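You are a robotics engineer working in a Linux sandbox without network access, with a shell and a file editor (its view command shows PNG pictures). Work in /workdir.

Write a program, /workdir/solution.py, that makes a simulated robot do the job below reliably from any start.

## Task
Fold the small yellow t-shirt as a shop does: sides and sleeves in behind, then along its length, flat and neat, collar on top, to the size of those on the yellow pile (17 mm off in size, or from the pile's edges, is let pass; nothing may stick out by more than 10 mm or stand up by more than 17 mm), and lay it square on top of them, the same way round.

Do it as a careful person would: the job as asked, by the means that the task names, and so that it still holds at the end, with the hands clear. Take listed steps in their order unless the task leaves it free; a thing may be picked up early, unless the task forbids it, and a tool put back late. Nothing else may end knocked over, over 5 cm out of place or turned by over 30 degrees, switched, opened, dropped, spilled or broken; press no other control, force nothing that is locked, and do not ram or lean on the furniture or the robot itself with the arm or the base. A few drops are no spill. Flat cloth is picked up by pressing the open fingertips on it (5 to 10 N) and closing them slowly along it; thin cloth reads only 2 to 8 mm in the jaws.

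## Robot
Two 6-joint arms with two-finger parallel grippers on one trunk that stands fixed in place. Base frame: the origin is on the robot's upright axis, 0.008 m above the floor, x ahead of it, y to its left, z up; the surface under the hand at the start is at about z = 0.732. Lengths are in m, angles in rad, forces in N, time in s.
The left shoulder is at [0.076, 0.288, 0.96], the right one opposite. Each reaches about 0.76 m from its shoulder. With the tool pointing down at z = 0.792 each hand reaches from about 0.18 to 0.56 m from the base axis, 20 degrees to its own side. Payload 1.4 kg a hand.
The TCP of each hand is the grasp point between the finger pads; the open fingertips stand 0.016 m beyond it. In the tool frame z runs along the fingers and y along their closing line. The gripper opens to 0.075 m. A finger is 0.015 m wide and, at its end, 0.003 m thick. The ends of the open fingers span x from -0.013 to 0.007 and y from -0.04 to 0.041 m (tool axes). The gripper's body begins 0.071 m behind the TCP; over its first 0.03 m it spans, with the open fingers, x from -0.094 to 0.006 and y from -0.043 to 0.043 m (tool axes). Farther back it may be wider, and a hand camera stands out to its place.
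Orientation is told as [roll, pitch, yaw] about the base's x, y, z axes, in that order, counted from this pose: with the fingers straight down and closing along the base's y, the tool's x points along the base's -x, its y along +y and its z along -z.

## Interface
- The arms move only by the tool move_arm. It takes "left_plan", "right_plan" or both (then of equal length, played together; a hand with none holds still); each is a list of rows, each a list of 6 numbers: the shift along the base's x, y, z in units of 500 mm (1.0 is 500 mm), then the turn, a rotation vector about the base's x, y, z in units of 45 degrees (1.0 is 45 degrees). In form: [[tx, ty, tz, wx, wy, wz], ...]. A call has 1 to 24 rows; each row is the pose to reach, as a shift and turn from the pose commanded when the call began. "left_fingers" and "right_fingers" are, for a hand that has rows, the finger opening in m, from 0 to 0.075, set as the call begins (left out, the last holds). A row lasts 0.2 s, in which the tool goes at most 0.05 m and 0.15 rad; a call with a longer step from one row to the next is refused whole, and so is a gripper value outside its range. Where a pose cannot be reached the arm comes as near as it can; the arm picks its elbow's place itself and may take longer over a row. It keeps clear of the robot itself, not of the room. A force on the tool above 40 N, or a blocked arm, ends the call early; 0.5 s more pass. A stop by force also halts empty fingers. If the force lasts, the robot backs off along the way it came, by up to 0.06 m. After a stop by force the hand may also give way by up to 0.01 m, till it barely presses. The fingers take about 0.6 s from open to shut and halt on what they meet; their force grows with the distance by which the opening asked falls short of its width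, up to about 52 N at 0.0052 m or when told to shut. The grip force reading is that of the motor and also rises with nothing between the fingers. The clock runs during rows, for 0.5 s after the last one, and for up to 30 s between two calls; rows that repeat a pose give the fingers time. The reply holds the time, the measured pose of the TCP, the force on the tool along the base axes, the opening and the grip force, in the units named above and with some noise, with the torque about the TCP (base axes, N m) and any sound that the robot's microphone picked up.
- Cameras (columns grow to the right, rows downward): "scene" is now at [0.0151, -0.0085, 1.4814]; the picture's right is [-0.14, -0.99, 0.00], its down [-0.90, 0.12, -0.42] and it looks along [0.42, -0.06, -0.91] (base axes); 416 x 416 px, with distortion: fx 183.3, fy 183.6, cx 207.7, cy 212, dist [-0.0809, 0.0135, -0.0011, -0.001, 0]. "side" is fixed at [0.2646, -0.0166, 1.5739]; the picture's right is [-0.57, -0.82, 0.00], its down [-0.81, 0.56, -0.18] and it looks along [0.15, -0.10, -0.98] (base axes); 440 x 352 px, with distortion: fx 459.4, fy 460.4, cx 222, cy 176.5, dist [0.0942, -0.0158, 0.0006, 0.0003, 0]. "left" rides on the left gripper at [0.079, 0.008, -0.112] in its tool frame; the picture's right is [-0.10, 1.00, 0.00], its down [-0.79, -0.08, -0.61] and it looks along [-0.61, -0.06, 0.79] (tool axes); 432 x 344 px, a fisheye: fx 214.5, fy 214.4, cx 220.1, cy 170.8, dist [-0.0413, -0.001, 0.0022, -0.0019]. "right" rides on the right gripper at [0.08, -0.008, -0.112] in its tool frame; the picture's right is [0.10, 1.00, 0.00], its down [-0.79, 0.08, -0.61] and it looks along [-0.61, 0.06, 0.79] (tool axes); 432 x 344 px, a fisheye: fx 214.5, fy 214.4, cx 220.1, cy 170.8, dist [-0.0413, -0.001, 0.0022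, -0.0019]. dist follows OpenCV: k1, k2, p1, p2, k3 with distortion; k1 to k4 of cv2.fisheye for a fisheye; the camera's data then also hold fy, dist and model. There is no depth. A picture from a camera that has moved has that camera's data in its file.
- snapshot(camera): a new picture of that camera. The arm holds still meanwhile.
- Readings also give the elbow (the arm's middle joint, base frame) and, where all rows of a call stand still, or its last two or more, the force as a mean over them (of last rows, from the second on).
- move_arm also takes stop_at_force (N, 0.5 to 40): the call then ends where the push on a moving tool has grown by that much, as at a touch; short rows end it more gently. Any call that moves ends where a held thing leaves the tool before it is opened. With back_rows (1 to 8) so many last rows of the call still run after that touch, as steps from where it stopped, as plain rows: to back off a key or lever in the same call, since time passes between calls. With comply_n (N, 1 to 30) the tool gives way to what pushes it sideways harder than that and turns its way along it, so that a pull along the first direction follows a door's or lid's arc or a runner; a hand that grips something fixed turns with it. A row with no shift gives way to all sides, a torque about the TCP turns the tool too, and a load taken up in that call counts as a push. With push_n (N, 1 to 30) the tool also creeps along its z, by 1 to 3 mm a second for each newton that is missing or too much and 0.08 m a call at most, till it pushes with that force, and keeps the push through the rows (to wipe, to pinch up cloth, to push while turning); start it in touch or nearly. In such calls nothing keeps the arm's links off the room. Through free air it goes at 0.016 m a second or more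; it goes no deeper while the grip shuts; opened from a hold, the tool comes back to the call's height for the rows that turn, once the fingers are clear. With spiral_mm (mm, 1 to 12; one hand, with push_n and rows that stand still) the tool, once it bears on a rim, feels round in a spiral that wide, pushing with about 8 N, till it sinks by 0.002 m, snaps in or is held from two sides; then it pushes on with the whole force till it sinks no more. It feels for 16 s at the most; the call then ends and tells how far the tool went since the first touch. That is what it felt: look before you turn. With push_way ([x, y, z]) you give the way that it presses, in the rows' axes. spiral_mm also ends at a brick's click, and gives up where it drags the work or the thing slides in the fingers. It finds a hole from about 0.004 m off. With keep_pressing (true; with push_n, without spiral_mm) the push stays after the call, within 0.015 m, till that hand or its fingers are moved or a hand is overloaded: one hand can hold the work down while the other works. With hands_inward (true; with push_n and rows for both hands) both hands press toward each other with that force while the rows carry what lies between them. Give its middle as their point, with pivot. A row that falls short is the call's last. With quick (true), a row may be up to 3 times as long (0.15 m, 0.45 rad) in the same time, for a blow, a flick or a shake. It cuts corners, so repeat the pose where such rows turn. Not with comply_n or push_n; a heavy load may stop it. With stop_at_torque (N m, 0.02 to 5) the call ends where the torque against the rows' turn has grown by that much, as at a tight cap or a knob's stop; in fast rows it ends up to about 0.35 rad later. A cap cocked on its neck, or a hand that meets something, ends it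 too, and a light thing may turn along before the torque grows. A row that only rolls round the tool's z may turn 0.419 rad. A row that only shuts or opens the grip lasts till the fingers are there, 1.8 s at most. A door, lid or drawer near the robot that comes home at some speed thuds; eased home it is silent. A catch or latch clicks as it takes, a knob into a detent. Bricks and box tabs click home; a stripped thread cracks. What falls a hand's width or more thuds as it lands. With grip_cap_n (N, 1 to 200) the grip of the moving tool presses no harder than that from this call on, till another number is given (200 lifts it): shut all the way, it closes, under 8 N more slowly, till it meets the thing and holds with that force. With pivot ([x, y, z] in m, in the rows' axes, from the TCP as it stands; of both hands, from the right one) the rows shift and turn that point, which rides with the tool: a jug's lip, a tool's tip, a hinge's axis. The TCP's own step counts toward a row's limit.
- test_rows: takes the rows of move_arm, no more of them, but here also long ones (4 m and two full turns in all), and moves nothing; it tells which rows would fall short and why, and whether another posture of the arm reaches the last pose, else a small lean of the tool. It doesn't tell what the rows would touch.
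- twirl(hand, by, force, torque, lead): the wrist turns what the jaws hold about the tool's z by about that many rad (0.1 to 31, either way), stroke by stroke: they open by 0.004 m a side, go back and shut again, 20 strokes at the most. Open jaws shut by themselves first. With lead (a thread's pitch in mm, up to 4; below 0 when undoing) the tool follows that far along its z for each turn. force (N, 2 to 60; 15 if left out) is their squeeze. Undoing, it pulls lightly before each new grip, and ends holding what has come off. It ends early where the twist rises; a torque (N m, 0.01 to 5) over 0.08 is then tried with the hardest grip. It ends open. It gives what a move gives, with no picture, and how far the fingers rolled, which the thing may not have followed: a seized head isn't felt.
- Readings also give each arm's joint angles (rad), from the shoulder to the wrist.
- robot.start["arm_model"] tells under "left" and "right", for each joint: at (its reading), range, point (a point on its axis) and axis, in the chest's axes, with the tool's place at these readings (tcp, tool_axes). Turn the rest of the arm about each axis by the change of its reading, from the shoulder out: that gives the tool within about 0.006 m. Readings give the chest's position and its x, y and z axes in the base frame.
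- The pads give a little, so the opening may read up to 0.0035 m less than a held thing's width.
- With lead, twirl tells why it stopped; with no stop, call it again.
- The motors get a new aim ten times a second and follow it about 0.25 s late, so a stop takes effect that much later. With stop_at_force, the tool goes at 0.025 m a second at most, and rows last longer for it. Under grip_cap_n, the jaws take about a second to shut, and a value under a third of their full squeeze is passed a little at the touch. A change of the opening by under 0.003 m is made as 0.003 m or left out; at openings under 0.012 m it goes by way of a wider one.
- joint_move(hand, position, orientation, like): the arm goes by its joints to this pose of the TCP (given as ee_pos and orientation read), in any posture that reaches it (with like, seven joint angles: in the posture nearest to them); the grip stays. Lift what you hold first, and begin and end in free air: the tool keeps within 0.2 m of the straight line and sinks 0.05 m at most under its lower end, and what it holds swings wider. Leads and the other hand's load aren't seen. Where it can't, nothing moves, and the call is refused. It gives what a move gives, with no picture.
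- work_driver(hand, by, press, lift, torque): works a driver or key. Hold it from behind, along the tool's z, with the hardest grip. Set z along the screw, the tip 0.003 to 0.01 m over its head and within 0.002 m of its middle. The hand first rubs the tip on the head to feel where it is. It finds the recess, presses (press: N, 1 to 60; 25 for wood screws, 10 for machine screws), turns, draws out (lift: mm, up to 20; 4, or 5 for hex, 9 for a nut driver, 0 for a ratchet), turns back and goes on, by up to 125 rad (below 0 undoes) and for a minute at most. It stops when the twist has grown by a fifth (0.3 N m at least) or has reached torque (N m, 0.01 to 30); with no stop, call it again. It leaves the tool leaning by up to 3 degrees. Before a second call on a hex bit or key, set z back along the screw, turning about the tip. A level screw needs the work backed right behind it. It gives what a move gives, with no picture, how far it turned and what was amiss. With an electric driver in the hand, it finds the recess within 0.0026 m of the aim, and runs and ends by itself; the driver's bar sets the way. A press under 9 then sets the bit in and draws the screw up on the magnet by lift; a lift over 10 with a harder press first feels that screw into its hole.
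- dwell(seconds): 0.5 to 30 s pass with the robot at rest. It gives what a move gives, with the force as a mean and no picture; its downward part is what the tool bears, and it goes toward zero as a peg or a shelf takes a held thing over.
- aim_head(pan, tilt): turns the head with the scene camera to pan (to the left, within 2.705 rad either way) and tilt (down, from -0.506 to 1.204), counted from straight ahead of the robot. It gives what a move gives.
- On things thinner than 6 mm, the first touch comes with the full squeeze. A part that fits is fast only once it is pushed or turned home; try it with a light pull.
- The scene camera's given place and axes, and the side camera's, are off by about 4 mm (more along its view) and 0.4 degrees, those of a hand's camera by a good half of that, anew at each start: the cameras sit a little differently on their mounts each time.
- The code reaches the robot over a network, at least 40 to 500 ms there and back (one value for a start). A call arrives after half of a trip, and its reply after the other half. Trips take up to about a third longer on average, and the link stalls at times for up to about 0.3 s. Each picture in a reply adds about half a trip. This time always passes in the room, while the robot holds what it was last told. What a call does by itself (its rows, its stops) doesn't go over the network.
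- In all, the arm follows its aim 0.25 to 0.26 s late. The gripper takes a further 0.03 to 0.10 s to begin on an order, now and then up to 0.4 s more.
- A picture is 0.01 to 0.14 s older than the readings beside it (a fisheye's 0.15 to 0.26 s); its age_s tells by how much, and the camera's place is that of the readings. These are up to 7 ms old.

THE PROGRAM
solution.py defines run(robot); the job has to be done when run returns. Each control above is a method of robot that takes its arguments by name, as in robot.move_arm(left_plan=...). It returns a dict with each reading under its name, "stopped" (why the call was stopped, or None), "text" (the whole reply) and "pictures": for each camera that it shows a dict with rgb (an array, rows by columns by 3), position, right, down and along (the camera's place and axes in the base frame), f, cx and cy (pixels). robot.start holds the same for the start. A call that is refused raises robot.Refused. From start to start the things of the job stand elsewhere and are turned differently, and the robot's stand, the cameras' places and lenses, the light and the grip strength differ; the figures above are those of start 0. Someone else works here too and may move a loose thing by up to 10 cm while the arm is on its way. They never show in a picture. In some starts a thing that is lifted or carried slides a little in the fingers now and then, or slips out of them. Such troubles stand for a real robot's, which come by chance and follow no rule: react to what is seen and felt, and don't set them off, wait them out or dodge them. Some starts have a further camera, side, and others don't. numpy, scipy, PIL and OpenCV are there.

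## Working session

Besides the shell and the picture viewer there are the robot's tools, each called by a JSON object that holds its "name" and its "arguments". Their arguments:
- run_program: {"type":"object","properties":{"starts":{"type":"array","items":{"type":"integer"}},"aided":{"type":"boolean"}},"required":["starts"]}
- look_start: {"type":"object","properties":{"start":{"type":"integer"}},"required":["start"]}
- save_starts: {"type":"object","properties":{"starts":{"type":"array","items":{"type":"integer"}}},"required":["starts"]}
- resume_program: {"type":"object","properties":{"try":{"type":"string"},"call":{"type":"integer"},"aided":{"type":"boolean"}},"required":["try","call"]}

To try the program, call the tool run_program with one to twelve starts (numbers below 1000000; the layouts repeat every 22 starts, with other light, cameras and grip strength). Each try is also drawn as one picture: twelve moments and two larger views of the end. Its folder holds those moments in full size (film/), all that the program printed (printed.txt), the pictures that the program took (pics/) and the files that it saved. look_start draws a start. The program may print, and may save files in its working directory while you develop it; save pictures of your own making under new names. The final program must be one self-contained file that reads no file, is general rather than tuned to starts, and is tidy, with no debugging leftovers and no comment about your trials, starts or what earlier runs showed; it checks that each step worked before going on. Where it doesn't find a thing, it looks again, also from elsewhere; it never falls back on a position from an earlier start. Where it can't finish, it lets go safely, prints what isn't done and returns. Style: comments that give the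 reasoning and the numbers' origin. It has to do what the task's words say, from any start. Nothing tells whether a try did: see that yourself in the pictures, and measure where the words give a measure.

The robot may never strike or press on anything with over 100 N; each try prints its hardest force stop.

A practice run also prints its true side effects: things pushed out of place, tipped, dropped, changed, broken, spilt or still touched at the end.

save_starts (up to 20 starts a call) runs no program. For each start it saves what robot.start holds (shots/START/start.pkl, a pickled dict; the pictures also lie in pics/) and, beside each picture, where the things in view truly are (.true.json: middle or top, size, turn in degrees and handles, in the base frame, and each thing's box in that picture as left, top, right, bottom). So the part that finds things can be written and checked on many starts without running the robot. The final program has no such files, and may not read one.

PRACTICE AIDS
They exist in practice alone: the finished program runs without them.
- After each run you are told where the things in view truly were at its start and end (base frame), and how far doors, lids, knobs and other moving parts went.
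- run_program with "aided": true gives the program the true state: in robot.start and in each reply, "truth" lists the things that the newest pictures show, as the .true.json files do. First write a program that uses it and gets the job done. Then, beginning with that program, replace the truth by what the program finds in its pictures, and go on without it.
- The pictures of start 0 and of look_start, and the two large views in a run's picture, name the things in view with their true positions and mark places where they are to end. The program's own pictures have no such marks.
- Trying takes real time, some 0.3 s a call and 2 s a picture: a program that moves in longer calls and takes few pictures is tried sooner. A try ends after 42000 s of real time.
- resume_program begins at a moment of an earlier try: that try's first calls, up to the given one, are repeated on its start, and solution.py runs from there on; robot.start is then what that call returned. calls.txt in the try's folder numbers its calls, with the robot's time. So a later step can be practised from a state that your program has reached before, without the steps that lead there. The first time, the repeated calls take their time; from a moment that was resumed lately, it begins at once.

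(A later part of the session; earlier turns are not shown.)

```bash
cd /workdir && cat src/c_rig.py src/d_cal.py dev/hooks.py
```

```text
# ---------------------------------------------------------------------------
# Moving the arms
# ---------------------------------------------------------------------------

OPEN = 0.075
# Swung out to the sides, the arms hide neither the shirt nor the pile from the head.
PARK = {"left": np.array([1.15, 0.15, 1.65, 1.3, 0.0, 0.0]), "right": np.array([-1.45, 0.15, 1.65, 1.3, 0.0, 0.0])}


def aim(yaw, pitch=0.0, lean=0.0):
    """Tool axes with the camera behind and the jaws closing across the heading yaw.

    pitch swings the fingers from straight down toward that heading, lean toward its left.
    """
    return rot_z(yaw) @ rot_x(lean) @ rot_y(-pitch) @ DOWN


class Rig:
    """The robot, moved by true fingertip poses (position, tool axes)."""

    def __init__(self, robot):
        self.robot, self.reply, self.cal = robot, robot.start, Calibration()
        self.asked = {}
        self.resync()

    def reading(self, hand):
        turn = Rotation.from_euler("xyz", self.reply[hand + "_orientation"]).as_matrix()
        return np.array(self.reply[hand + "_ee_pos"], float), turn @ DOWN

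    def gap(self, hand):
        return self.reply[hand + "_finger_gap"]

    def resync(self, hands=HANDS):
        """Rows count from the commanded pose, which stops and pushing change; at rest in free air it is the reading."""
        self.asked.update({hand: self.reading(hand) for hand in hands})

    def tip(self, hand, commanded=False):
        tcp, axes = self.cal.true_pose(hand, *(self.asked[hand] if commanded else self.reading(hand)))
        return tcp + axes @ TIP, axes

    def look(self, camera="scene"):
        view = View(self.robot.snapshot(camera=camera)["pictures"][camera])
        view.pose = self.cal.camera_pose(camera, view, self.reading(camera) if camera in HANDS else None)
        return view

    def face(self, point):
        """Turn the head to a point; the head is 0.74 m above the table."""
        tilt = np.arctan2(0.74, np.hypot(point[0], point[1]))
        self.reply = self.robot.aim_head(pan=float(np.arctan2(point[1], point[0])), tilt=float(min(tilt, 1.2)))

    def play(self, paths, fingers=None, **options):
        """Run lists of commanded TCP poses, 24 rows to a call. Returns why it stopped, or None."""
        count = max(map(len, paths.values()))
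        for first in range(0, count, 24):
            call = dict(options)
            for hand, path in paths.items():
                rows = (path + path[-1:] * (count - len(path)))[first:first + 24]
                tcp, axes = self.asked[hand]
                call[hand + "_plan"] = [np.append((p - tcp) / 0.5, rot_vector(a @ axes.T) / (np.pi / 4)).tolist()
                                        for p, a in rows]
                if fingers is not None and first == 0:
                    call[hand + "_fingers"] = float(fingers)
            self.reply = self.robot.move_arm(**call)
            self.asked.update({hand: path[:first + 24][-1] for hand, path in paths.items()})
            # A row that falls short also ends the call, but is told under a name of its own.
            short = [f"{key}: {value}" for key, value in self.reply.items()
                     if key != "text" and isinstance(value, str) and "short by" in value]
            if self.reply["stopped"] or short:
                self.resync(paths)
                return self.reply["stopped"] or short[0]
        return None

    def follow(self, paths, step=0.02, fingers=None, rest=0, **options):
        """Lead the fingertips through equally many poses per hand, at most step metres to a row."""
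        corners = {hand: [self.asked[hand]] + [self.cal.command(hand, *pose) for pose in path]
                   for hand, path in paths.items()}
        rows = {hand: [] for hand in paths}
        for k in range(min(map(len, paths.values()))):
            legs = {hand: (c[k + 1][0] - c[k][0], rot_vector(c[k + 1][1] @ c[k][1].T)) for hand, c in corners.items()}
            count = 1 + int(max(max(np.linalg.norm(shift) / step, np.linalg.norm(turn) / 0.14)
                                for shift, turn in legs.values()))
            for hand, (shift, turn) in legs.items():
                tcp, axes = corners[hand][k]
                rows[hand] += [(tcp + s * shift, rot(s * turn) @ axes) for s in np.arange(1, count + 1) / count]
        return self.play({hand: r + r[-1:] * rest for hand, r in rows.items()}, fingers, **options)

    def go(self, goals, **options):
        return self.follow({hand: [pose] for hand, pose in goals.items()}, **options)

    def stay(self, hands, rows=1, fingers=None, **options):
        return self.play({hand: [self.asked[hand]] * rows for hand in hands}, fingers, **options)

    def joints_for(self, hand, tip, axes):
        return inverse(hand, *self.cal.command(hand, tip, axes))

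    def swing(self, goals, fingers=None):
        """Go through free air to these joint angles, evenly in all joints, so that no limit is met on the way."""
        starts = {hand: inverse(hand, *self.asked[hand])[0] for hand in goals}
        for count in range(1, 80):
            paths = {hand: [forward(hand, q)[1:] for q in np.linspace(starts[hand], goal, count + 1)]
                     for hand, goal in goals.items()}
            if all(np.linalg.norm(b[0] - a[0]) < 0.045 and np.linalg.norm(rot_vector(b[1] @ a[1].T)) < 0.14
                   for path in paths.values() for a, b in zip(path, path[1:])):
                break
        stopped = self.play({hand: path[1:] + path[-1:] for hand, path in paths.items()}, fingers)
        if stopped:
            raise Trouble("an arm was stopped on its way: " + stopped)

    def travel(self, goals, fingers=None):
        self.swing({hand: self.joints_for(hand, *pose)[0] for hand, pose in goals.items()}, fingers)

    def park(self, hands=HANDS):
        self.swing({hand: PARK[hand] for hand in hands})


def calibrate(rig):
    """Find the flat shirt and use it to calibrate the cameras and arms. Returns its frame."""
    cal = rig.cal = Calibration()
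    shirt, share = search_shirt(rig.look(), cal.table)
    middle, shots = shirt.at(0.23, 0.0), []

    def shoot(camera):
        view = rig.look(camera)
        reading = rig.reading(camera) if camera in HANDS else None
        edges = cal.match(view, shirt)
        if edges is not None:
            shots.append((camera, view, reading, edges))
            if reading:
                cal.note_fingertips(camera, view, reading)

    for aside in (-0.45, 0.25, -0.1):
        rig.face(middle + [0.0, aside, 0.0])
        shoot("scene")
    for hand in HANDS:
        toward = middle - shoulder(hand)
        bearing = np.arctan2(toward[1], toward[0])
        for k, (swing, reach, height, pitch, lean, roll) in enumerate(CALIBRATION_POSES):
            s = SIDE[hand]
            arm = Frame(*shoulder(hand)[:2], cal.table, bearing + s * swing)
            rig.travel({hand: (arm.at(reach, 0.0, height), aim(arm.yaw, pitch, s * lean) @ rot_z(s * roll))})
            shoot(hand)
            if k == 0:
                shirt, _ = cal.solve(shots, shirt)
        rig.park([hand])
    shirt, misfit = cal.solve(shots, shirt)
    return shirt, misfit, len(shots)


# Swing from the bearing of the shirt, reach, height, pitch, lean and roll: spread over the poses of the work.
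CALIBRATION_POSES = [(0.2, 0.40, 0.20, 0.15, 0.0, 0.0), (0.4, 0.52, 0.11, 0.45, 0.1, 0.6),
                     (0.3, 0.33, 0.11, 0.1, -0.3, 1.1), (0.0, 0.42, 0.10, 0.1, 0.2, 0.2),
                     (0.0, 0.58, 0.12, 0.55, 0.1, -0.4), (-0.45, 0.47, 0.11, 0.1, 0.1, -1.1),
                     (-0.3, 0.30, 0.11, 0.45, 0.2, -1.0), (0.1, 0.26, 0.15, 0.4, -0.1, 0.0)]

# ---- development hooks ----
import os, time, pickle
START=int(os.getcwd().split('start')[-1].split('_')[0]) if 'start' in os.getcwd() else -1
T0=time.time()
def LOG(*a):
    with open('log.txt','a') as f: print(*a,file=f)
np.set_printoptions(suppress=True,linewidth=200)
CTX={'frame':None,'tag':'','n':0,'calls':0}
_play=Rig.play
def play(s,paths,fingers=None,**o):
    r=_play(s,paths,fingers,**o)
    F=CTX['frame']
    ex={k:v for k,v in s.reply.items() if isinstance(v,str) and k not in('text','stopped','stops so far')}
    if ex: LOG('   EXTRA',ex)
    if F is not None:
        for h in paths:
            p,R=s.reading(h)
            LOG(f"{CTX['tag']:8s} t={s.reply['t']:.1f} rt={time.time()-T0:.0f} {h[0]} tip={(F.local(s.tip(h)[0])*1e3).round(1)} lag={((p-s.asked[h][0])*1e3).round(1)} {np.degrees(rot_vector(R@s.asked[h][1].T)).round(1)} F={s.reply[h+'_ft_force']} gap={s.gap(h)*1e3:.1f} gf={s.reply[h+'_finger_force']} m={inverse(h,p,R)[1]:.2f} {r or ''}")
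    return r
Rig.play=play
def look(s,camera='scene'):
    r=s.robot.snapshot(camera=camera); view=View(r['pictures'][camera])
    view.pose=s.cal.camera_pose(camera,view,s.reading(camera) if camera in HANDS else None) if camera!='side' else view.told
    F=CTX['frame']
    if F is not None:
        CTX['n']+=1
        pickle.dump(dict(pic=r['pictures'][camera],pose=view.pose,frame=(*F.origin,F.yaw),truth=r.get('truth'),tips={h:s.tip(h) for h in HANDS}),open(f"v{CTX['n']:02d}_{camera}_{CTX['tag']}.pkl",'wb'))
        if r.get('truth') and camera=='scene':
            for t in r['truth']:
                if 'own_corners' in t: LOG('   truth',(F.local(np.array(t['own_corners']+[t['neck']]))*1e3).round().astype(int).tolist(),'top',round((t['top_z']-F.origin[2])*1e3))
    return view
Rig.look=look
def tag(t): CTX['tag']=t
def save_state(rig,name,**kw):
    os.makedirs('/workdir/state',exist_ok=True)
    pickle.dump(dict(errors=rig.cal.errors,table=rig.cal.table,asked=rig.asked,t=rig.reply['t'],**kw),open(name+'.state','wb')); LOG('STATE',name,rig.reply['t'])
def begin(robot):
    rig=Rig(robot); rig.park(); fn=f'/workdir/state/cal_{START}.pkl'
    if os.path.exists(fn):
        d=pickle.load(open(fn,'rb')); rig.cal.errors,rig.cal.table=d['errors'],d['table']; F=Frame(*d['F']); rig.face(F.at(0.23,0)+[0,-0.1,0])
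    else:
        F,mis,n=calibrate(rig); LOG('cal',mis,n,F.origin,F.yaw,rig.reply['t'],time.time()-T0)
        d=dict(errors=rig.cal.errors,table=rig.cal.table,F=(*F.origin,F.yaw))
        pickle.dump(d,open('cal.state','wb'))
        try: pickle.dump(d,open(fn,'wb'))
        except OSError as e: LOG('nocache',e)
    CTX['frame']=F
    return rig,F

def widths(view,F,us=(0.02,0.12,0.22,0.32,0.40),z=0.01):
    vs=np.arange(-0.3,0.3,0.001); out=[]
    for u in us:
        m=np.nonzero(view.classes(F.at(u,vs,z))>0)[0]
        out.append((int(round(vs[m[-1]]*1e3)),int(round(vs[m[0]]*1e3))) if len(m) else (0,0))
    return np.array(out).T
```

```bash
cd /workdir && cat dev/p2.py dev/v.py dev/mk.sh dev/g.sh dev/last.sh dev/tops.sh dev/vw.py dev/lay.py
```

```text
SBASE=dict(t=0.5,beta=0.45,op=0.022,out=0.004,a1=0.15,op2=0.022,sweep=0.035,hend=0.016,um=0.016,du=0.003,k=0.55,rho=0.55,rho1=0.5,two=False,na1=0.7,nu=0.04,nh=0.014,nsweep=0.03)
DOWNWARD=dict(push_n=5,push_way=[0,0,-1])
TILTS=sorted([(p,l) for p in np.arange(-0.6,0.61,0.04) for l in np.arange(-1.2,1.21,0.04)],key=lambda t:9*t[0]**2+t[1]**2)
def ease(rig,h,point,yaw,pitch,lean,need=0.15):
    for dp,dl in TILTS:
        A=aim(yaw,pitch+dp,lean+dl)
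        if inverse(h,point-A@TIP,A)[1]>need-0.1 and rig.joints_for(h,point,A)[1]>need: return point,A
    raise Trouble(f'out of reach {point} {yaw}')
def side_fold(rig,F,side,V,line=0.094,extra=0.0):
    far='left' if side>0 else 'right'; near=OTHER[far]; P=dict(SBASE,**V); rho=P['rho']; H=[near,far] if P['two'] else [far]
    u,v=np.array([0.247,0.204])+P['t']*np.array([0.091,0.058])
    b=P['op']/2-P['out']; u+=b*np.sin(rho); v-=b*np.cos(rho); d=v-line
    def pose(h,s,dz=0.0,f=0.0):
        th=np.pi*s; g=(1-np.cos(th))/2
        if h==near:
            e=0.167-b-line
            return F.at(P['nu'],side*(line+e*np.cos(th)-f*P['nsweep']),0.8*e*np.sin(th)+P['nh']*s+dz),aim(F.yaw,0.0,side*P['na1']*s)
        din=f*P['sweep']
        return F.at(u-din*np.sin(P['rho1'])+P['um']*np.interp(g,[0,0.4,0.88,1],[0,0,1,0])+P['du']*g,side*(line+d*np.cos(th)-din*np.cos(P['rho1'])),P['k']*d*np.sin(th)+(P['hend']+extra)*s+dz), aim(F.yaw+side*(rho-(rho+P['rho1'])*s),P['beta']+0.1*s,side*P['a1']*s)
    tag('over'); rig.travel({h:pose(h,0,0.06) for h in H},fingers=P['op'])
    rig.go({h:pose(h,0,0.008) for h in H})
    tag('press'); rig.stay(H,5,**DOWNWARD)
    tag('shut'); rig.stay(H,2,fingers=0,**DOWNWARD); g=[round(rig.gap(h)*1e3,1) for h in H]
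    tag('lift'); rig.resync(H); rig.go({h:pose(h,0.1,0.012) for h in H},step=0.015); rig.resync(H)
    tag('end'); r=rig.follow({h:[pose(h,s) for s in np.linspace(0.2,1,14)] for h in H},step=0.045)
    tag('open'); rig.stay(H,1,fingers=P['op2'])
    tag('away'); r2=rig.follow({h:[pose(h,1,0,1),pose(h,1,0.03,1)] for h in H},step=0.012)
    tag('park'); rig.go({h:(pose(h,1,0.06)[0],pose(h,0.9)[1]) for h in H},step=0.03)
    for h in H: rig.park([h])
    view=rig.look(); w=widths(view,F)
    LOG('RES',side,V,'gap',g,'edge',abs(w[0 if side>0 else 1]),r or '',r2 or '')
    return view
def strip_frame(view,F,u0=0.02,u1=0.40):
    L=view.trace(F,(u0,0.093),(u1,0.093),0.008); R=view.trace(F,(u1,-0.093),(u0,-0.093),0.008)
    l,r=np.polyfit(*L.T,1),np.polyfit(*R.T,1); m=(l+r)/2
    return F.moved(0,m[1],np.arctan(m[0])),np.polyval(l-r,[u0,u1])
LBASE=dict(hands=HANDS,v=0.06,op=0.026,out=0.004,pitch=0.65,drag=0.24,k=0.75,a1=0.2,hend=0.025,sweep=0.03,uend=0.425)
def length_fold(rig,F,V):
    P=dict(LBASE,**V); H=P['hands']; b=P['op']/2-P['out']
    def pose(h,G,u,z,lean=0.0): return G.at(u,SIDE[h]*P['v'],z),aim(G.yaw-SIDE[h]*np.pi/2,P['pitch'],SIDE[h]*lean)
    tag('lover'); rig.travel({h:(pose(h,F,b+0.03,0.07)[0]+[0,0.03*SIDE[h],0],pose(h,F,0,0)[1]) for h in H},fingers=P['op'])
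    r0=rig.follow({h:[pose(h,F,b,0.03),pose(h,F,b,0.01)] for h in H})
    tag('lpress'); rig.stay(H,5,**DOWNWARD)
    tag('lshut'); rig.stay(H,3,fingers=0,**DOWNWARD); g=[round(rig.gap(h)*1e3,1) for h in H]
    tag('llift'); rig.resync(H); rig.go({h:pose(h,F,b+0.005,0.035) for h in H},step=0.015); rig.resync(H)
    G=F; uend=P['uend']-b; d=(uend-b)/2; s0=0.15
    if P['drag']:
        tag('ldrag'); rig.follow({h:[pose(h,F,b+0.005,P['drag']),pose(h,F,b+0.06,0.17)] for h in H},step=0.03)
        view=rig.look(); us=np.arange(0.2,0.47,0.001)
        far=np.median([us[np.nonzero(view.classes(F.at(us,v,0.007))>0)[0][-1]] for v in (-0.02,-0.01,0,0.01,0.02)])
        G=F.moved(far-0.435,0); LOG('RES dragged',round(far-0.435,3)); s0=0.55
    tag('lmid'); path=lambda ss:{h:[pose(h,G,b+d-d*np.cos(np.pi*s),P['k']*d*np.sin(np.pi*s)+P['hend']*s,P['a1']*max(0,s-0.4)/0.6) for s in ss] for h in H}
    r=rig.follow(path(np.arange(s0,0.71,0.05)),step=0.045)
    tag('lend'); r=r or rig.follow(path(np.linspace(0.75,1,6)),step=0.045); rig.look('right')
    tag('lopen'); rig.stay(H,1,fingers=0.022)
    tag('laway'); r2=rig.follow({h:[pose(h,G,uend+P['sweep'],P['hend']+z,P['a1']) for z in (0,0.03)] for h in H},step=0.012)
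    tag('lpark'); rig.go({h:(pose(h,G,uend,0.11)[0]+[0,0.03*SIDE[h],0],pose(h,G,0,0,P['a1'])[1]) for h in H},step=0.03); rig.park(H); view=rig.look(); rig.look('side')
    G,w=strip_frame(view,G,0.24,0.40); e=view.trace(G,(0.21,-0.06),(0.21,0.06),0.014,14); u=np.median(e[:,0])
    LOG('RES len',V,'gap',g,'w',(w*1e3).round(),'fold',round(u,3),r0 or '',r or '',r2 or '')
    return G.moved(u,0)
PBASE=dict(a0=0.3,op=0.04,out=0.006,over=0.03,a1=0.4,hend=0.025,sweep=0.025,L=0.215,op2=0.04,pw=1.25)
def plan_place(rig,G,pile,P):
    h='right'; a=P['a0']; b=P['op']/2*np.cos(a)-P['out']
    y0,y1=G.yaw+np.pi/2,pile.yaw-np.pi/2
    u0=-0.1+P['L']+P['over']-0.02; top=pile.at(u0,0,P['L']+0.01); hub=np.array([0.32,-0.25,top[2]]); up=G.at(b+0.02,0,0.23)
    path=[ease(rig,h,G.at(b+0.02,0,z),y0,0,-a) for z in (0.1,0.15,0.19,0.23)]
    path+=[ease(rig,h,up+(hub-up)*s,y0*(1-s),0,-a*(1-s)) for s in np.linspace(0,1,7)[1:]]
    path+=[ease(rig,h,hub+(top-hub)*s**2,y1*min(1,1.3*s),0,0.7*s**2) for s in np.linspace(0,1,9)[1:]]
    lay=[ease(rig,h,pile.at(u0+(-0.1-u0)*s,0,P['hend']+(P['L']-P['hend'])*(1-s**P['pw'])),y1,0,0.7+(P['a1']-0.7)*s) for s in np.linspace(0,1,16)[1:]]
    away=[ease(rig,h,pile.at(-0.1-P['sweep'],0,P['hend']+z),y1,0,P['a1']*f) for z,f in ((0.005,0.5),(0.06,0))]+[ease(rig,h,pile.at(-0.05,0,0.13),y1,0,0)]
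    return path,lay,away
def place(rig,G,pile,V):
    P=dict(PBASE,**V); h='right'; a=P['a0']; b=P['op']/2*np.cos(a)-P['out']; low=P['op']/2*np.sin(a); y1=pile.yaw-np.pi/2
    path,lay,away=plan_place(rig,G,pile,P)
    def pose(u,z,lean): return G.at(u,0,z),aim(G.yaw+np.pi/2,0.0,-lean)
    tag('pover'); rig.travel({h:pose(b,0.08,a)},fingers=P['op']); r=rig.go({h:pose(b,low+0.012,a)},step=0.02)
    tag('ppress'); rig.stay([h],6,**DOWNWARD)
    tag('pshut'); rig.stay([h],3,fingers=0,**DOWNWARD); g=rig.gap(h)
    tag('plift'); rig.resync([h]); rig.go({h:pose(b+0.005,0.05,a)},step=0.02); rig.resync([h])
    tag('pturn'); r=r or rig.follow({h:path},step=0.04); rig.look(h)
    tag('play'); r=r or rig.follow({h:lay},step=0.04); rig.look(h)
    tag('popen'); rig.stay([h],1,fingers=P['op2']); rig.look(h)
    tag('paway'); r=r or rig.follow({h:away},step=0.015)
    LOG('RES place',V,'gap %.1f'%(g*1e3),r or '')
    tag('done'); CTX['frame']=pile.moved(-0.22,0); rig.go({h:(pile.at(0,0.14,0.13),aim(y1,0.3))}); rig.go({h:(pile.at(0,0.14,0.02),aim(y1,0.7))},fingers=OPEN); rig.look(h); rig.go({h:(pile.at(0,0.14,0.13),aim(y1,0.3))})
    rig.park([h]); rig.face(pile.origin); rig.look()
def run(robot):
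    rig,F=begin(robot); V=VAR[START//22%len(VAR)]
    th=robot.snapshot(camera='scene')['truth']; sh=[t for t in th if 'own_corners' in t][0]; off=F.at(-0.003,0,0.006)-np.mean(sh['own_corners'][:2],0)
    p=max([t for t in th if t['name'].startswith('folded')],key=lambda t:t['centre'][2]); pile=Frame(*(np.array([*p['centre'][:2],p['foot_top_z'][1]])+off),wrap(np.radians(p['yaw']+90)))
    view=side_fold(rig,F,-1,V[0]); F2,share=fit_outline(view,PATTERN[:12],F,CLOTH_EDGE)
    view=side_fold(rig,F2,1,V[0],extra=0.006); tag('strip'); rig.look('side')
    G,w=strip_frame(view,F2); e=view.trace(G,(0,-0.075),(0,0.075),0.006); G=G.moved(np.median(e[abs(e[:,1])>0.04,0]),0)
    LOG('RES strip',(w*1e3).round())
    G=length_fold(rig,G,V[1]); place(rig,G,pile,V[2])
VAR=[({},{},{}),
 ({},{},dict(over=0.01)),
 (dict(t=0.65),dict(hend=0.035),dict(over=0.05)),
 (dict(t=0.65,du=-0.005),dict(v=0.05,pitch=0.7),dict(a1=0.1)),
 (dict(t=0.8),dict(v=0.07),dict(op=0.03,a0=0.15)),
 (dict(t=0.8,du=-0.005),dict(k=0.9),dict(op2=0.06,sweep=0.04)),
 (dict(du=-0.005,hend=0.024),dict(a1=0.0,sweep=0.03),dict(pw=1.0)),
 (dict(op=0.03,t=0.65),dict(op=0.03),dict(op=0.05,a0=0.5))]
#!/bin/bash
cd /workdir; cat src/[a-y]_*.py dev/hooks.py "$@" > solution.py; python3 -c "import solution"
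#!/bin/bash
r=${RUN:-$(ls /workdir/runs | tail -1 | cut -c1-3)}
for d in $(ls -d /workdir/runs/${r}_start* | sort -V); do grep -E "$1" $d/log.txt | cut -c1-${2:-160} | sed "s/^/${d##*start} /"; done
#!/bin/bash
# last.sh PATTERN [N] : of the newest run, each start's last (or Nth) view matching PATTERN
r=${RUN:-$(ls /workdir/runs | tail -1 | cut -c1-3)}
for d in $(ls -d /workdir/runs/${r}_start* | sort -V); do if [ -z "$2" ]; then ls $d/v*$1*.pkl 2>/dev/null | tail -1; else ls $d/v*$1*.pkl 2>/dev/null | sed -n "$2p"; fi; done
#!/bin/bash
r=${RUN:-$(ls /workdir/runs | tail -1 | cut -c1-3)}
for d in $(ls -d /workdir/runs/${r}_start* | sort -V); do echo ${d##*start} tops $(grep -o "] top [0-9]*" $d/log.txt | cut -c7- | tr '\n' ' '); done
"""vw.py files... : montage of saved views; scene views as pictures from above in the shirt's frame"""
import sys,pickle,os
from PIL import Image,ImageDraw
exec(open('/workdir/src/a_geom.py').read()); exec(open('/workdir/src/b_vision.py').read())
os.system('rm -f /tmp/a.png'); ims=[]; W,H=int(os.environ.get('W',432)),int(os.environ.get('H',344))
for f in sys.argv[1:]:
    d=pickle.load(open(f,'rb')); v=View(d['pic']); v.pose=d['pose']
    if ('scene' in f or 'side' in f) and not os.environ.get('RAW'):
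        F=Frame(*d['frame']); r=float(os.environ.get('R',0.0015)); u0=float(os.environ.get('U',0.22)); z=float(os.environ.get('Z',0.005))
        uv=v.project(F.at(u0-(np.arange(H)[:,None]-H/2)*r,-(np.arange(W)-W/2)*r,z)).astype(np.float32)
        im=cv2.remap(d['pic']['rgb'],uv[...,0],uv[...,1],cv2.INTER_CUBIC)
    else: im=cv2.resize(d['pic']['rgb'],(W,H))
    im=Image.fromarray(im); ImageDraw.Draw(im).text((3,3),f.split('start')[-1][:-4],fill=(255,0,255)); ims.append(im)
c=min(int(os.environ.get('C',4)),len(ims)); M=Image.new('RGB',(W*c,H*((len(ims)+c-1)//c)))
for k,i in enumerate(ims): M.paste(i,(k%c*W,k//c*H))
s=float(os.environ.get('S',1)); M.resize((int(M.width*s),int(M.height*s)),Image.LANCZOS).save('/tmp/a.png')
import json,pickle,glob
exec(open('/workdir/src/a_geom.py').read()); exec(open('/workdir/src/b_vision.py').read()); exec(open('/workdir/src/c_rig.py').read())
def layout(s):
    th=[]
    for c in ('scene','side','right','left'):
        try: th+=json.load(open(f'/workdir/shots/{s}/pics/000_{c}.true.json'))['things']
        except FileNotFoundError: pass
    sh=[t for t in th if 'own_corners' in t][0]; ps=sorted([t for t in th if t['name'].startswith('folded')],key=lambda t:-t['centre'][2])
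    c=np.array(sh['own_corners']); o=(c[0]+c[1])/2; d=np.array(sh['neck'])-o
    F=Frame(o[0],o[1],o[2]-0.003,np.arctan2(d[1],d[0])); p=ps[0] if ps else {6:dict(centre=[0.57,-0.26,0],foot_top_z=[0,0.776],yaw=-75),19:dict(centre=[0.341,-0.481,0],foot_top_z=[0,0.783],yaw=-123)}[s]
    return F,Frame(p['centre'][0],p['centre'][1],p['foot_top_z'][1],wrap(np.radians(p['yaw']+90)))
if __name__=='__main__':
    from PIL import Image,ImageDraw
    ims=[]
    for s in range(22):
        F,P=layout(s); print(s,F.origin.round(3),round(np.degrees(F.yaw)),'pile',P.origin.round(3),round(np.degrees(P.yaw)),'in shirt',F.local(P.origin).round(2)[:2])
        v=View(pickle.load(open(f'/workdir/shots/{s}/start.pkl','rb'))['pictures']['scene']); r=0.005
        uv=v.project(Frame(0,0,F.origin[2],0).at(0.95-np.arange(190)[:,None]*r,0.7-np.arange(300)*r)).astype(np.float32)
        im=Image.fromarray(cv2.remap(v.lens['rgb'],uv[...,0],uv[...,1],cv2.INTER_LINEAR)); d=ImageDraw.Draw(im)
        px=lambda p:[((0.7-q[1])/r,(0.95-q[0])/r) for q in p]
        d.polygon(px(F.at(*PATTERN.T)),outline=(255,0,0)); d.polygon(px(P.at(np.array([-1,1,1,-1])*.114,np.array([1,1,-1,-1])*.095)),outline=(0,0,255))
        d.polygon(px(Frame(0.23,0,0,0).at(*PATTERN.T)),outline=(0,255,0)); d.text((3,3),str(s),fill=(255,0,255)); ims.append(im)
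    M=Image.new('RGB',(1500,950))
    for k,i in enumerate(ims): M.paste(i,(k%5*300,k//5*190))
    M.save('/tmp/a.png')
```

```bash
cd /workdir && W=400 H=318 C=4 python3 dev/vw.py $(dev/last.sh right_done) $(dev/last.sh right_popen); dev/tops.sh; ls runs/014_start63 runs/014_start63/film
```

```text
41 tops 29 30 189 43 46
63 tops 29 38 189 53 42
85 tops 33 33 180 69 51
107 tops 32 44 189 50 43
129 tops 35 34 194 44 46
151 tops 34 34 194 40 53
173 tops 31 32 186 42 42
195 tops 30 36 193 36 46
runs/014_start63:
calls.txt
film
film.png
log.txt
pics
printed.txt
solution.py
v01_scene_park.pkl
v02_scene_park.pkl
v03_side_strip.pkl
v04_scene_ldrag.pkl
v05_right_lend.pkl
v06_scene_lpark.pkl
v07_side_lpark.pkl
v08_right_pturn.pkl
v09_right_play.pkl
v10_right_popen.pkl
v11_right_done.pkl
v12_scene_done.pkl

runs/014_start63/film:
00_0s.png
01_10s.png
02_27s.png
03_34s.png
04_51s.png
05_57s.png
06_72s.png
07_79s.png
08_90s.png
09_104s.png
10_117s.png
11_117s.png
```

View /tmp/a.png

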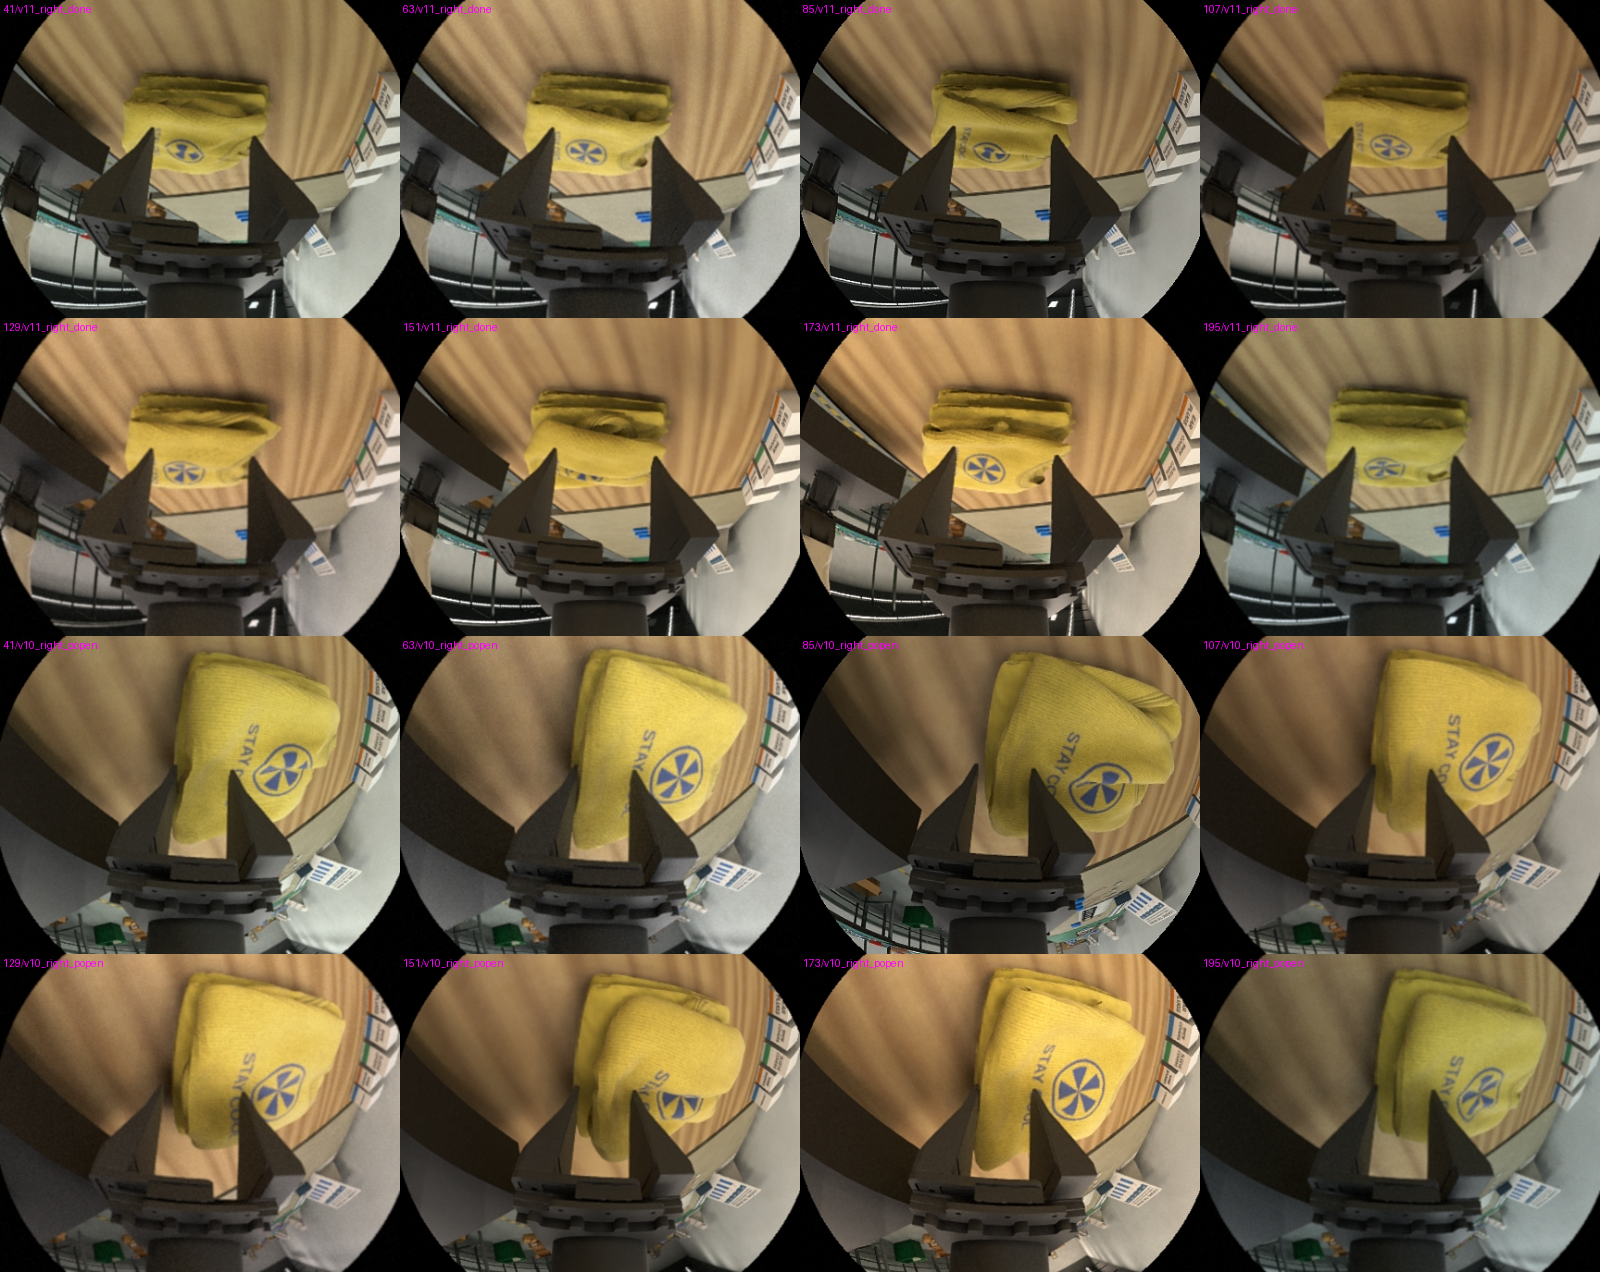

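```bash
cd /workdir && cat > dev/crop.py <<'E'
import sys,pickle,os,cv2,numpy as np
from PIL import Image,ImageDraw
x0,y0,x1,y1=map(int,os.environ.get('B','120,60,310,210').split(',')); s=float(os.environ.get('S',2.1)); ims=[]
for f in sys.argv[1:]:
    im=Image.fromarray(pickle.load(open(f,'rb'))['pic']['rgb']) if f.endswith('pkl') else Image.open(f).convert('RGB')
    im=im.crop((x0,y0,x1,y1)); im=im.resize((int(im.width*s),int(im.height*s)),Image.LANCZOS)
    if os.environ.get('FLIP'): im=im.rotate(180)
    ImageDraw.Draw(im).text((3,3),f.split('start')[-1][:-4],fill=(255,0,255)); ims.append(im)
W,H=ims[0].size; c=min(int(os.environ.get('C',4)),len(ims)); M=Image.new('RGB',(W*c,H*((len(ims)+c-1)//c)))
for k,i in enumerate(ims): M.paste(i,(k%c*W,k//c*H))
M.save('/tmp/a.png')
E
FLIP=1 python3 dev/crop.py $(dev/last.sh right_done); python3 - <<'E'
import pickle,json
d=pickle.load(open('/workdir/runs/014_start63/v12_scene_done.pkl','rb'))
for t in d['truth']: 
    if 'tee' in t['name'] or 'fold' in t['name']: print(json.dumps(t))
from PIL import Image
print(Image.open('/workdir/runs/014_start63/film.png').size, Image.open('/workdir/runs/014_start63/film/11_117s.png').size)
E
```

```text
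{"name": "folded yellow t-shirt", "centre": [0.341, -0.481, 0.774], "size": [0.189, 0.229, 0.021], "yaw": -123.0, "tilt": 0, "foot_top_z": [0.763, 0.784]}
{"name": "folded yellow t-shirt", "centre": [0.351, -0.478, 0.752], "size": [0.189, 0.229, 0.021], "yaw": -126.0, "tilt": 0, "foot_top_z": [0.74, 0.765]}
(1280, 1000) (640, 400)
```

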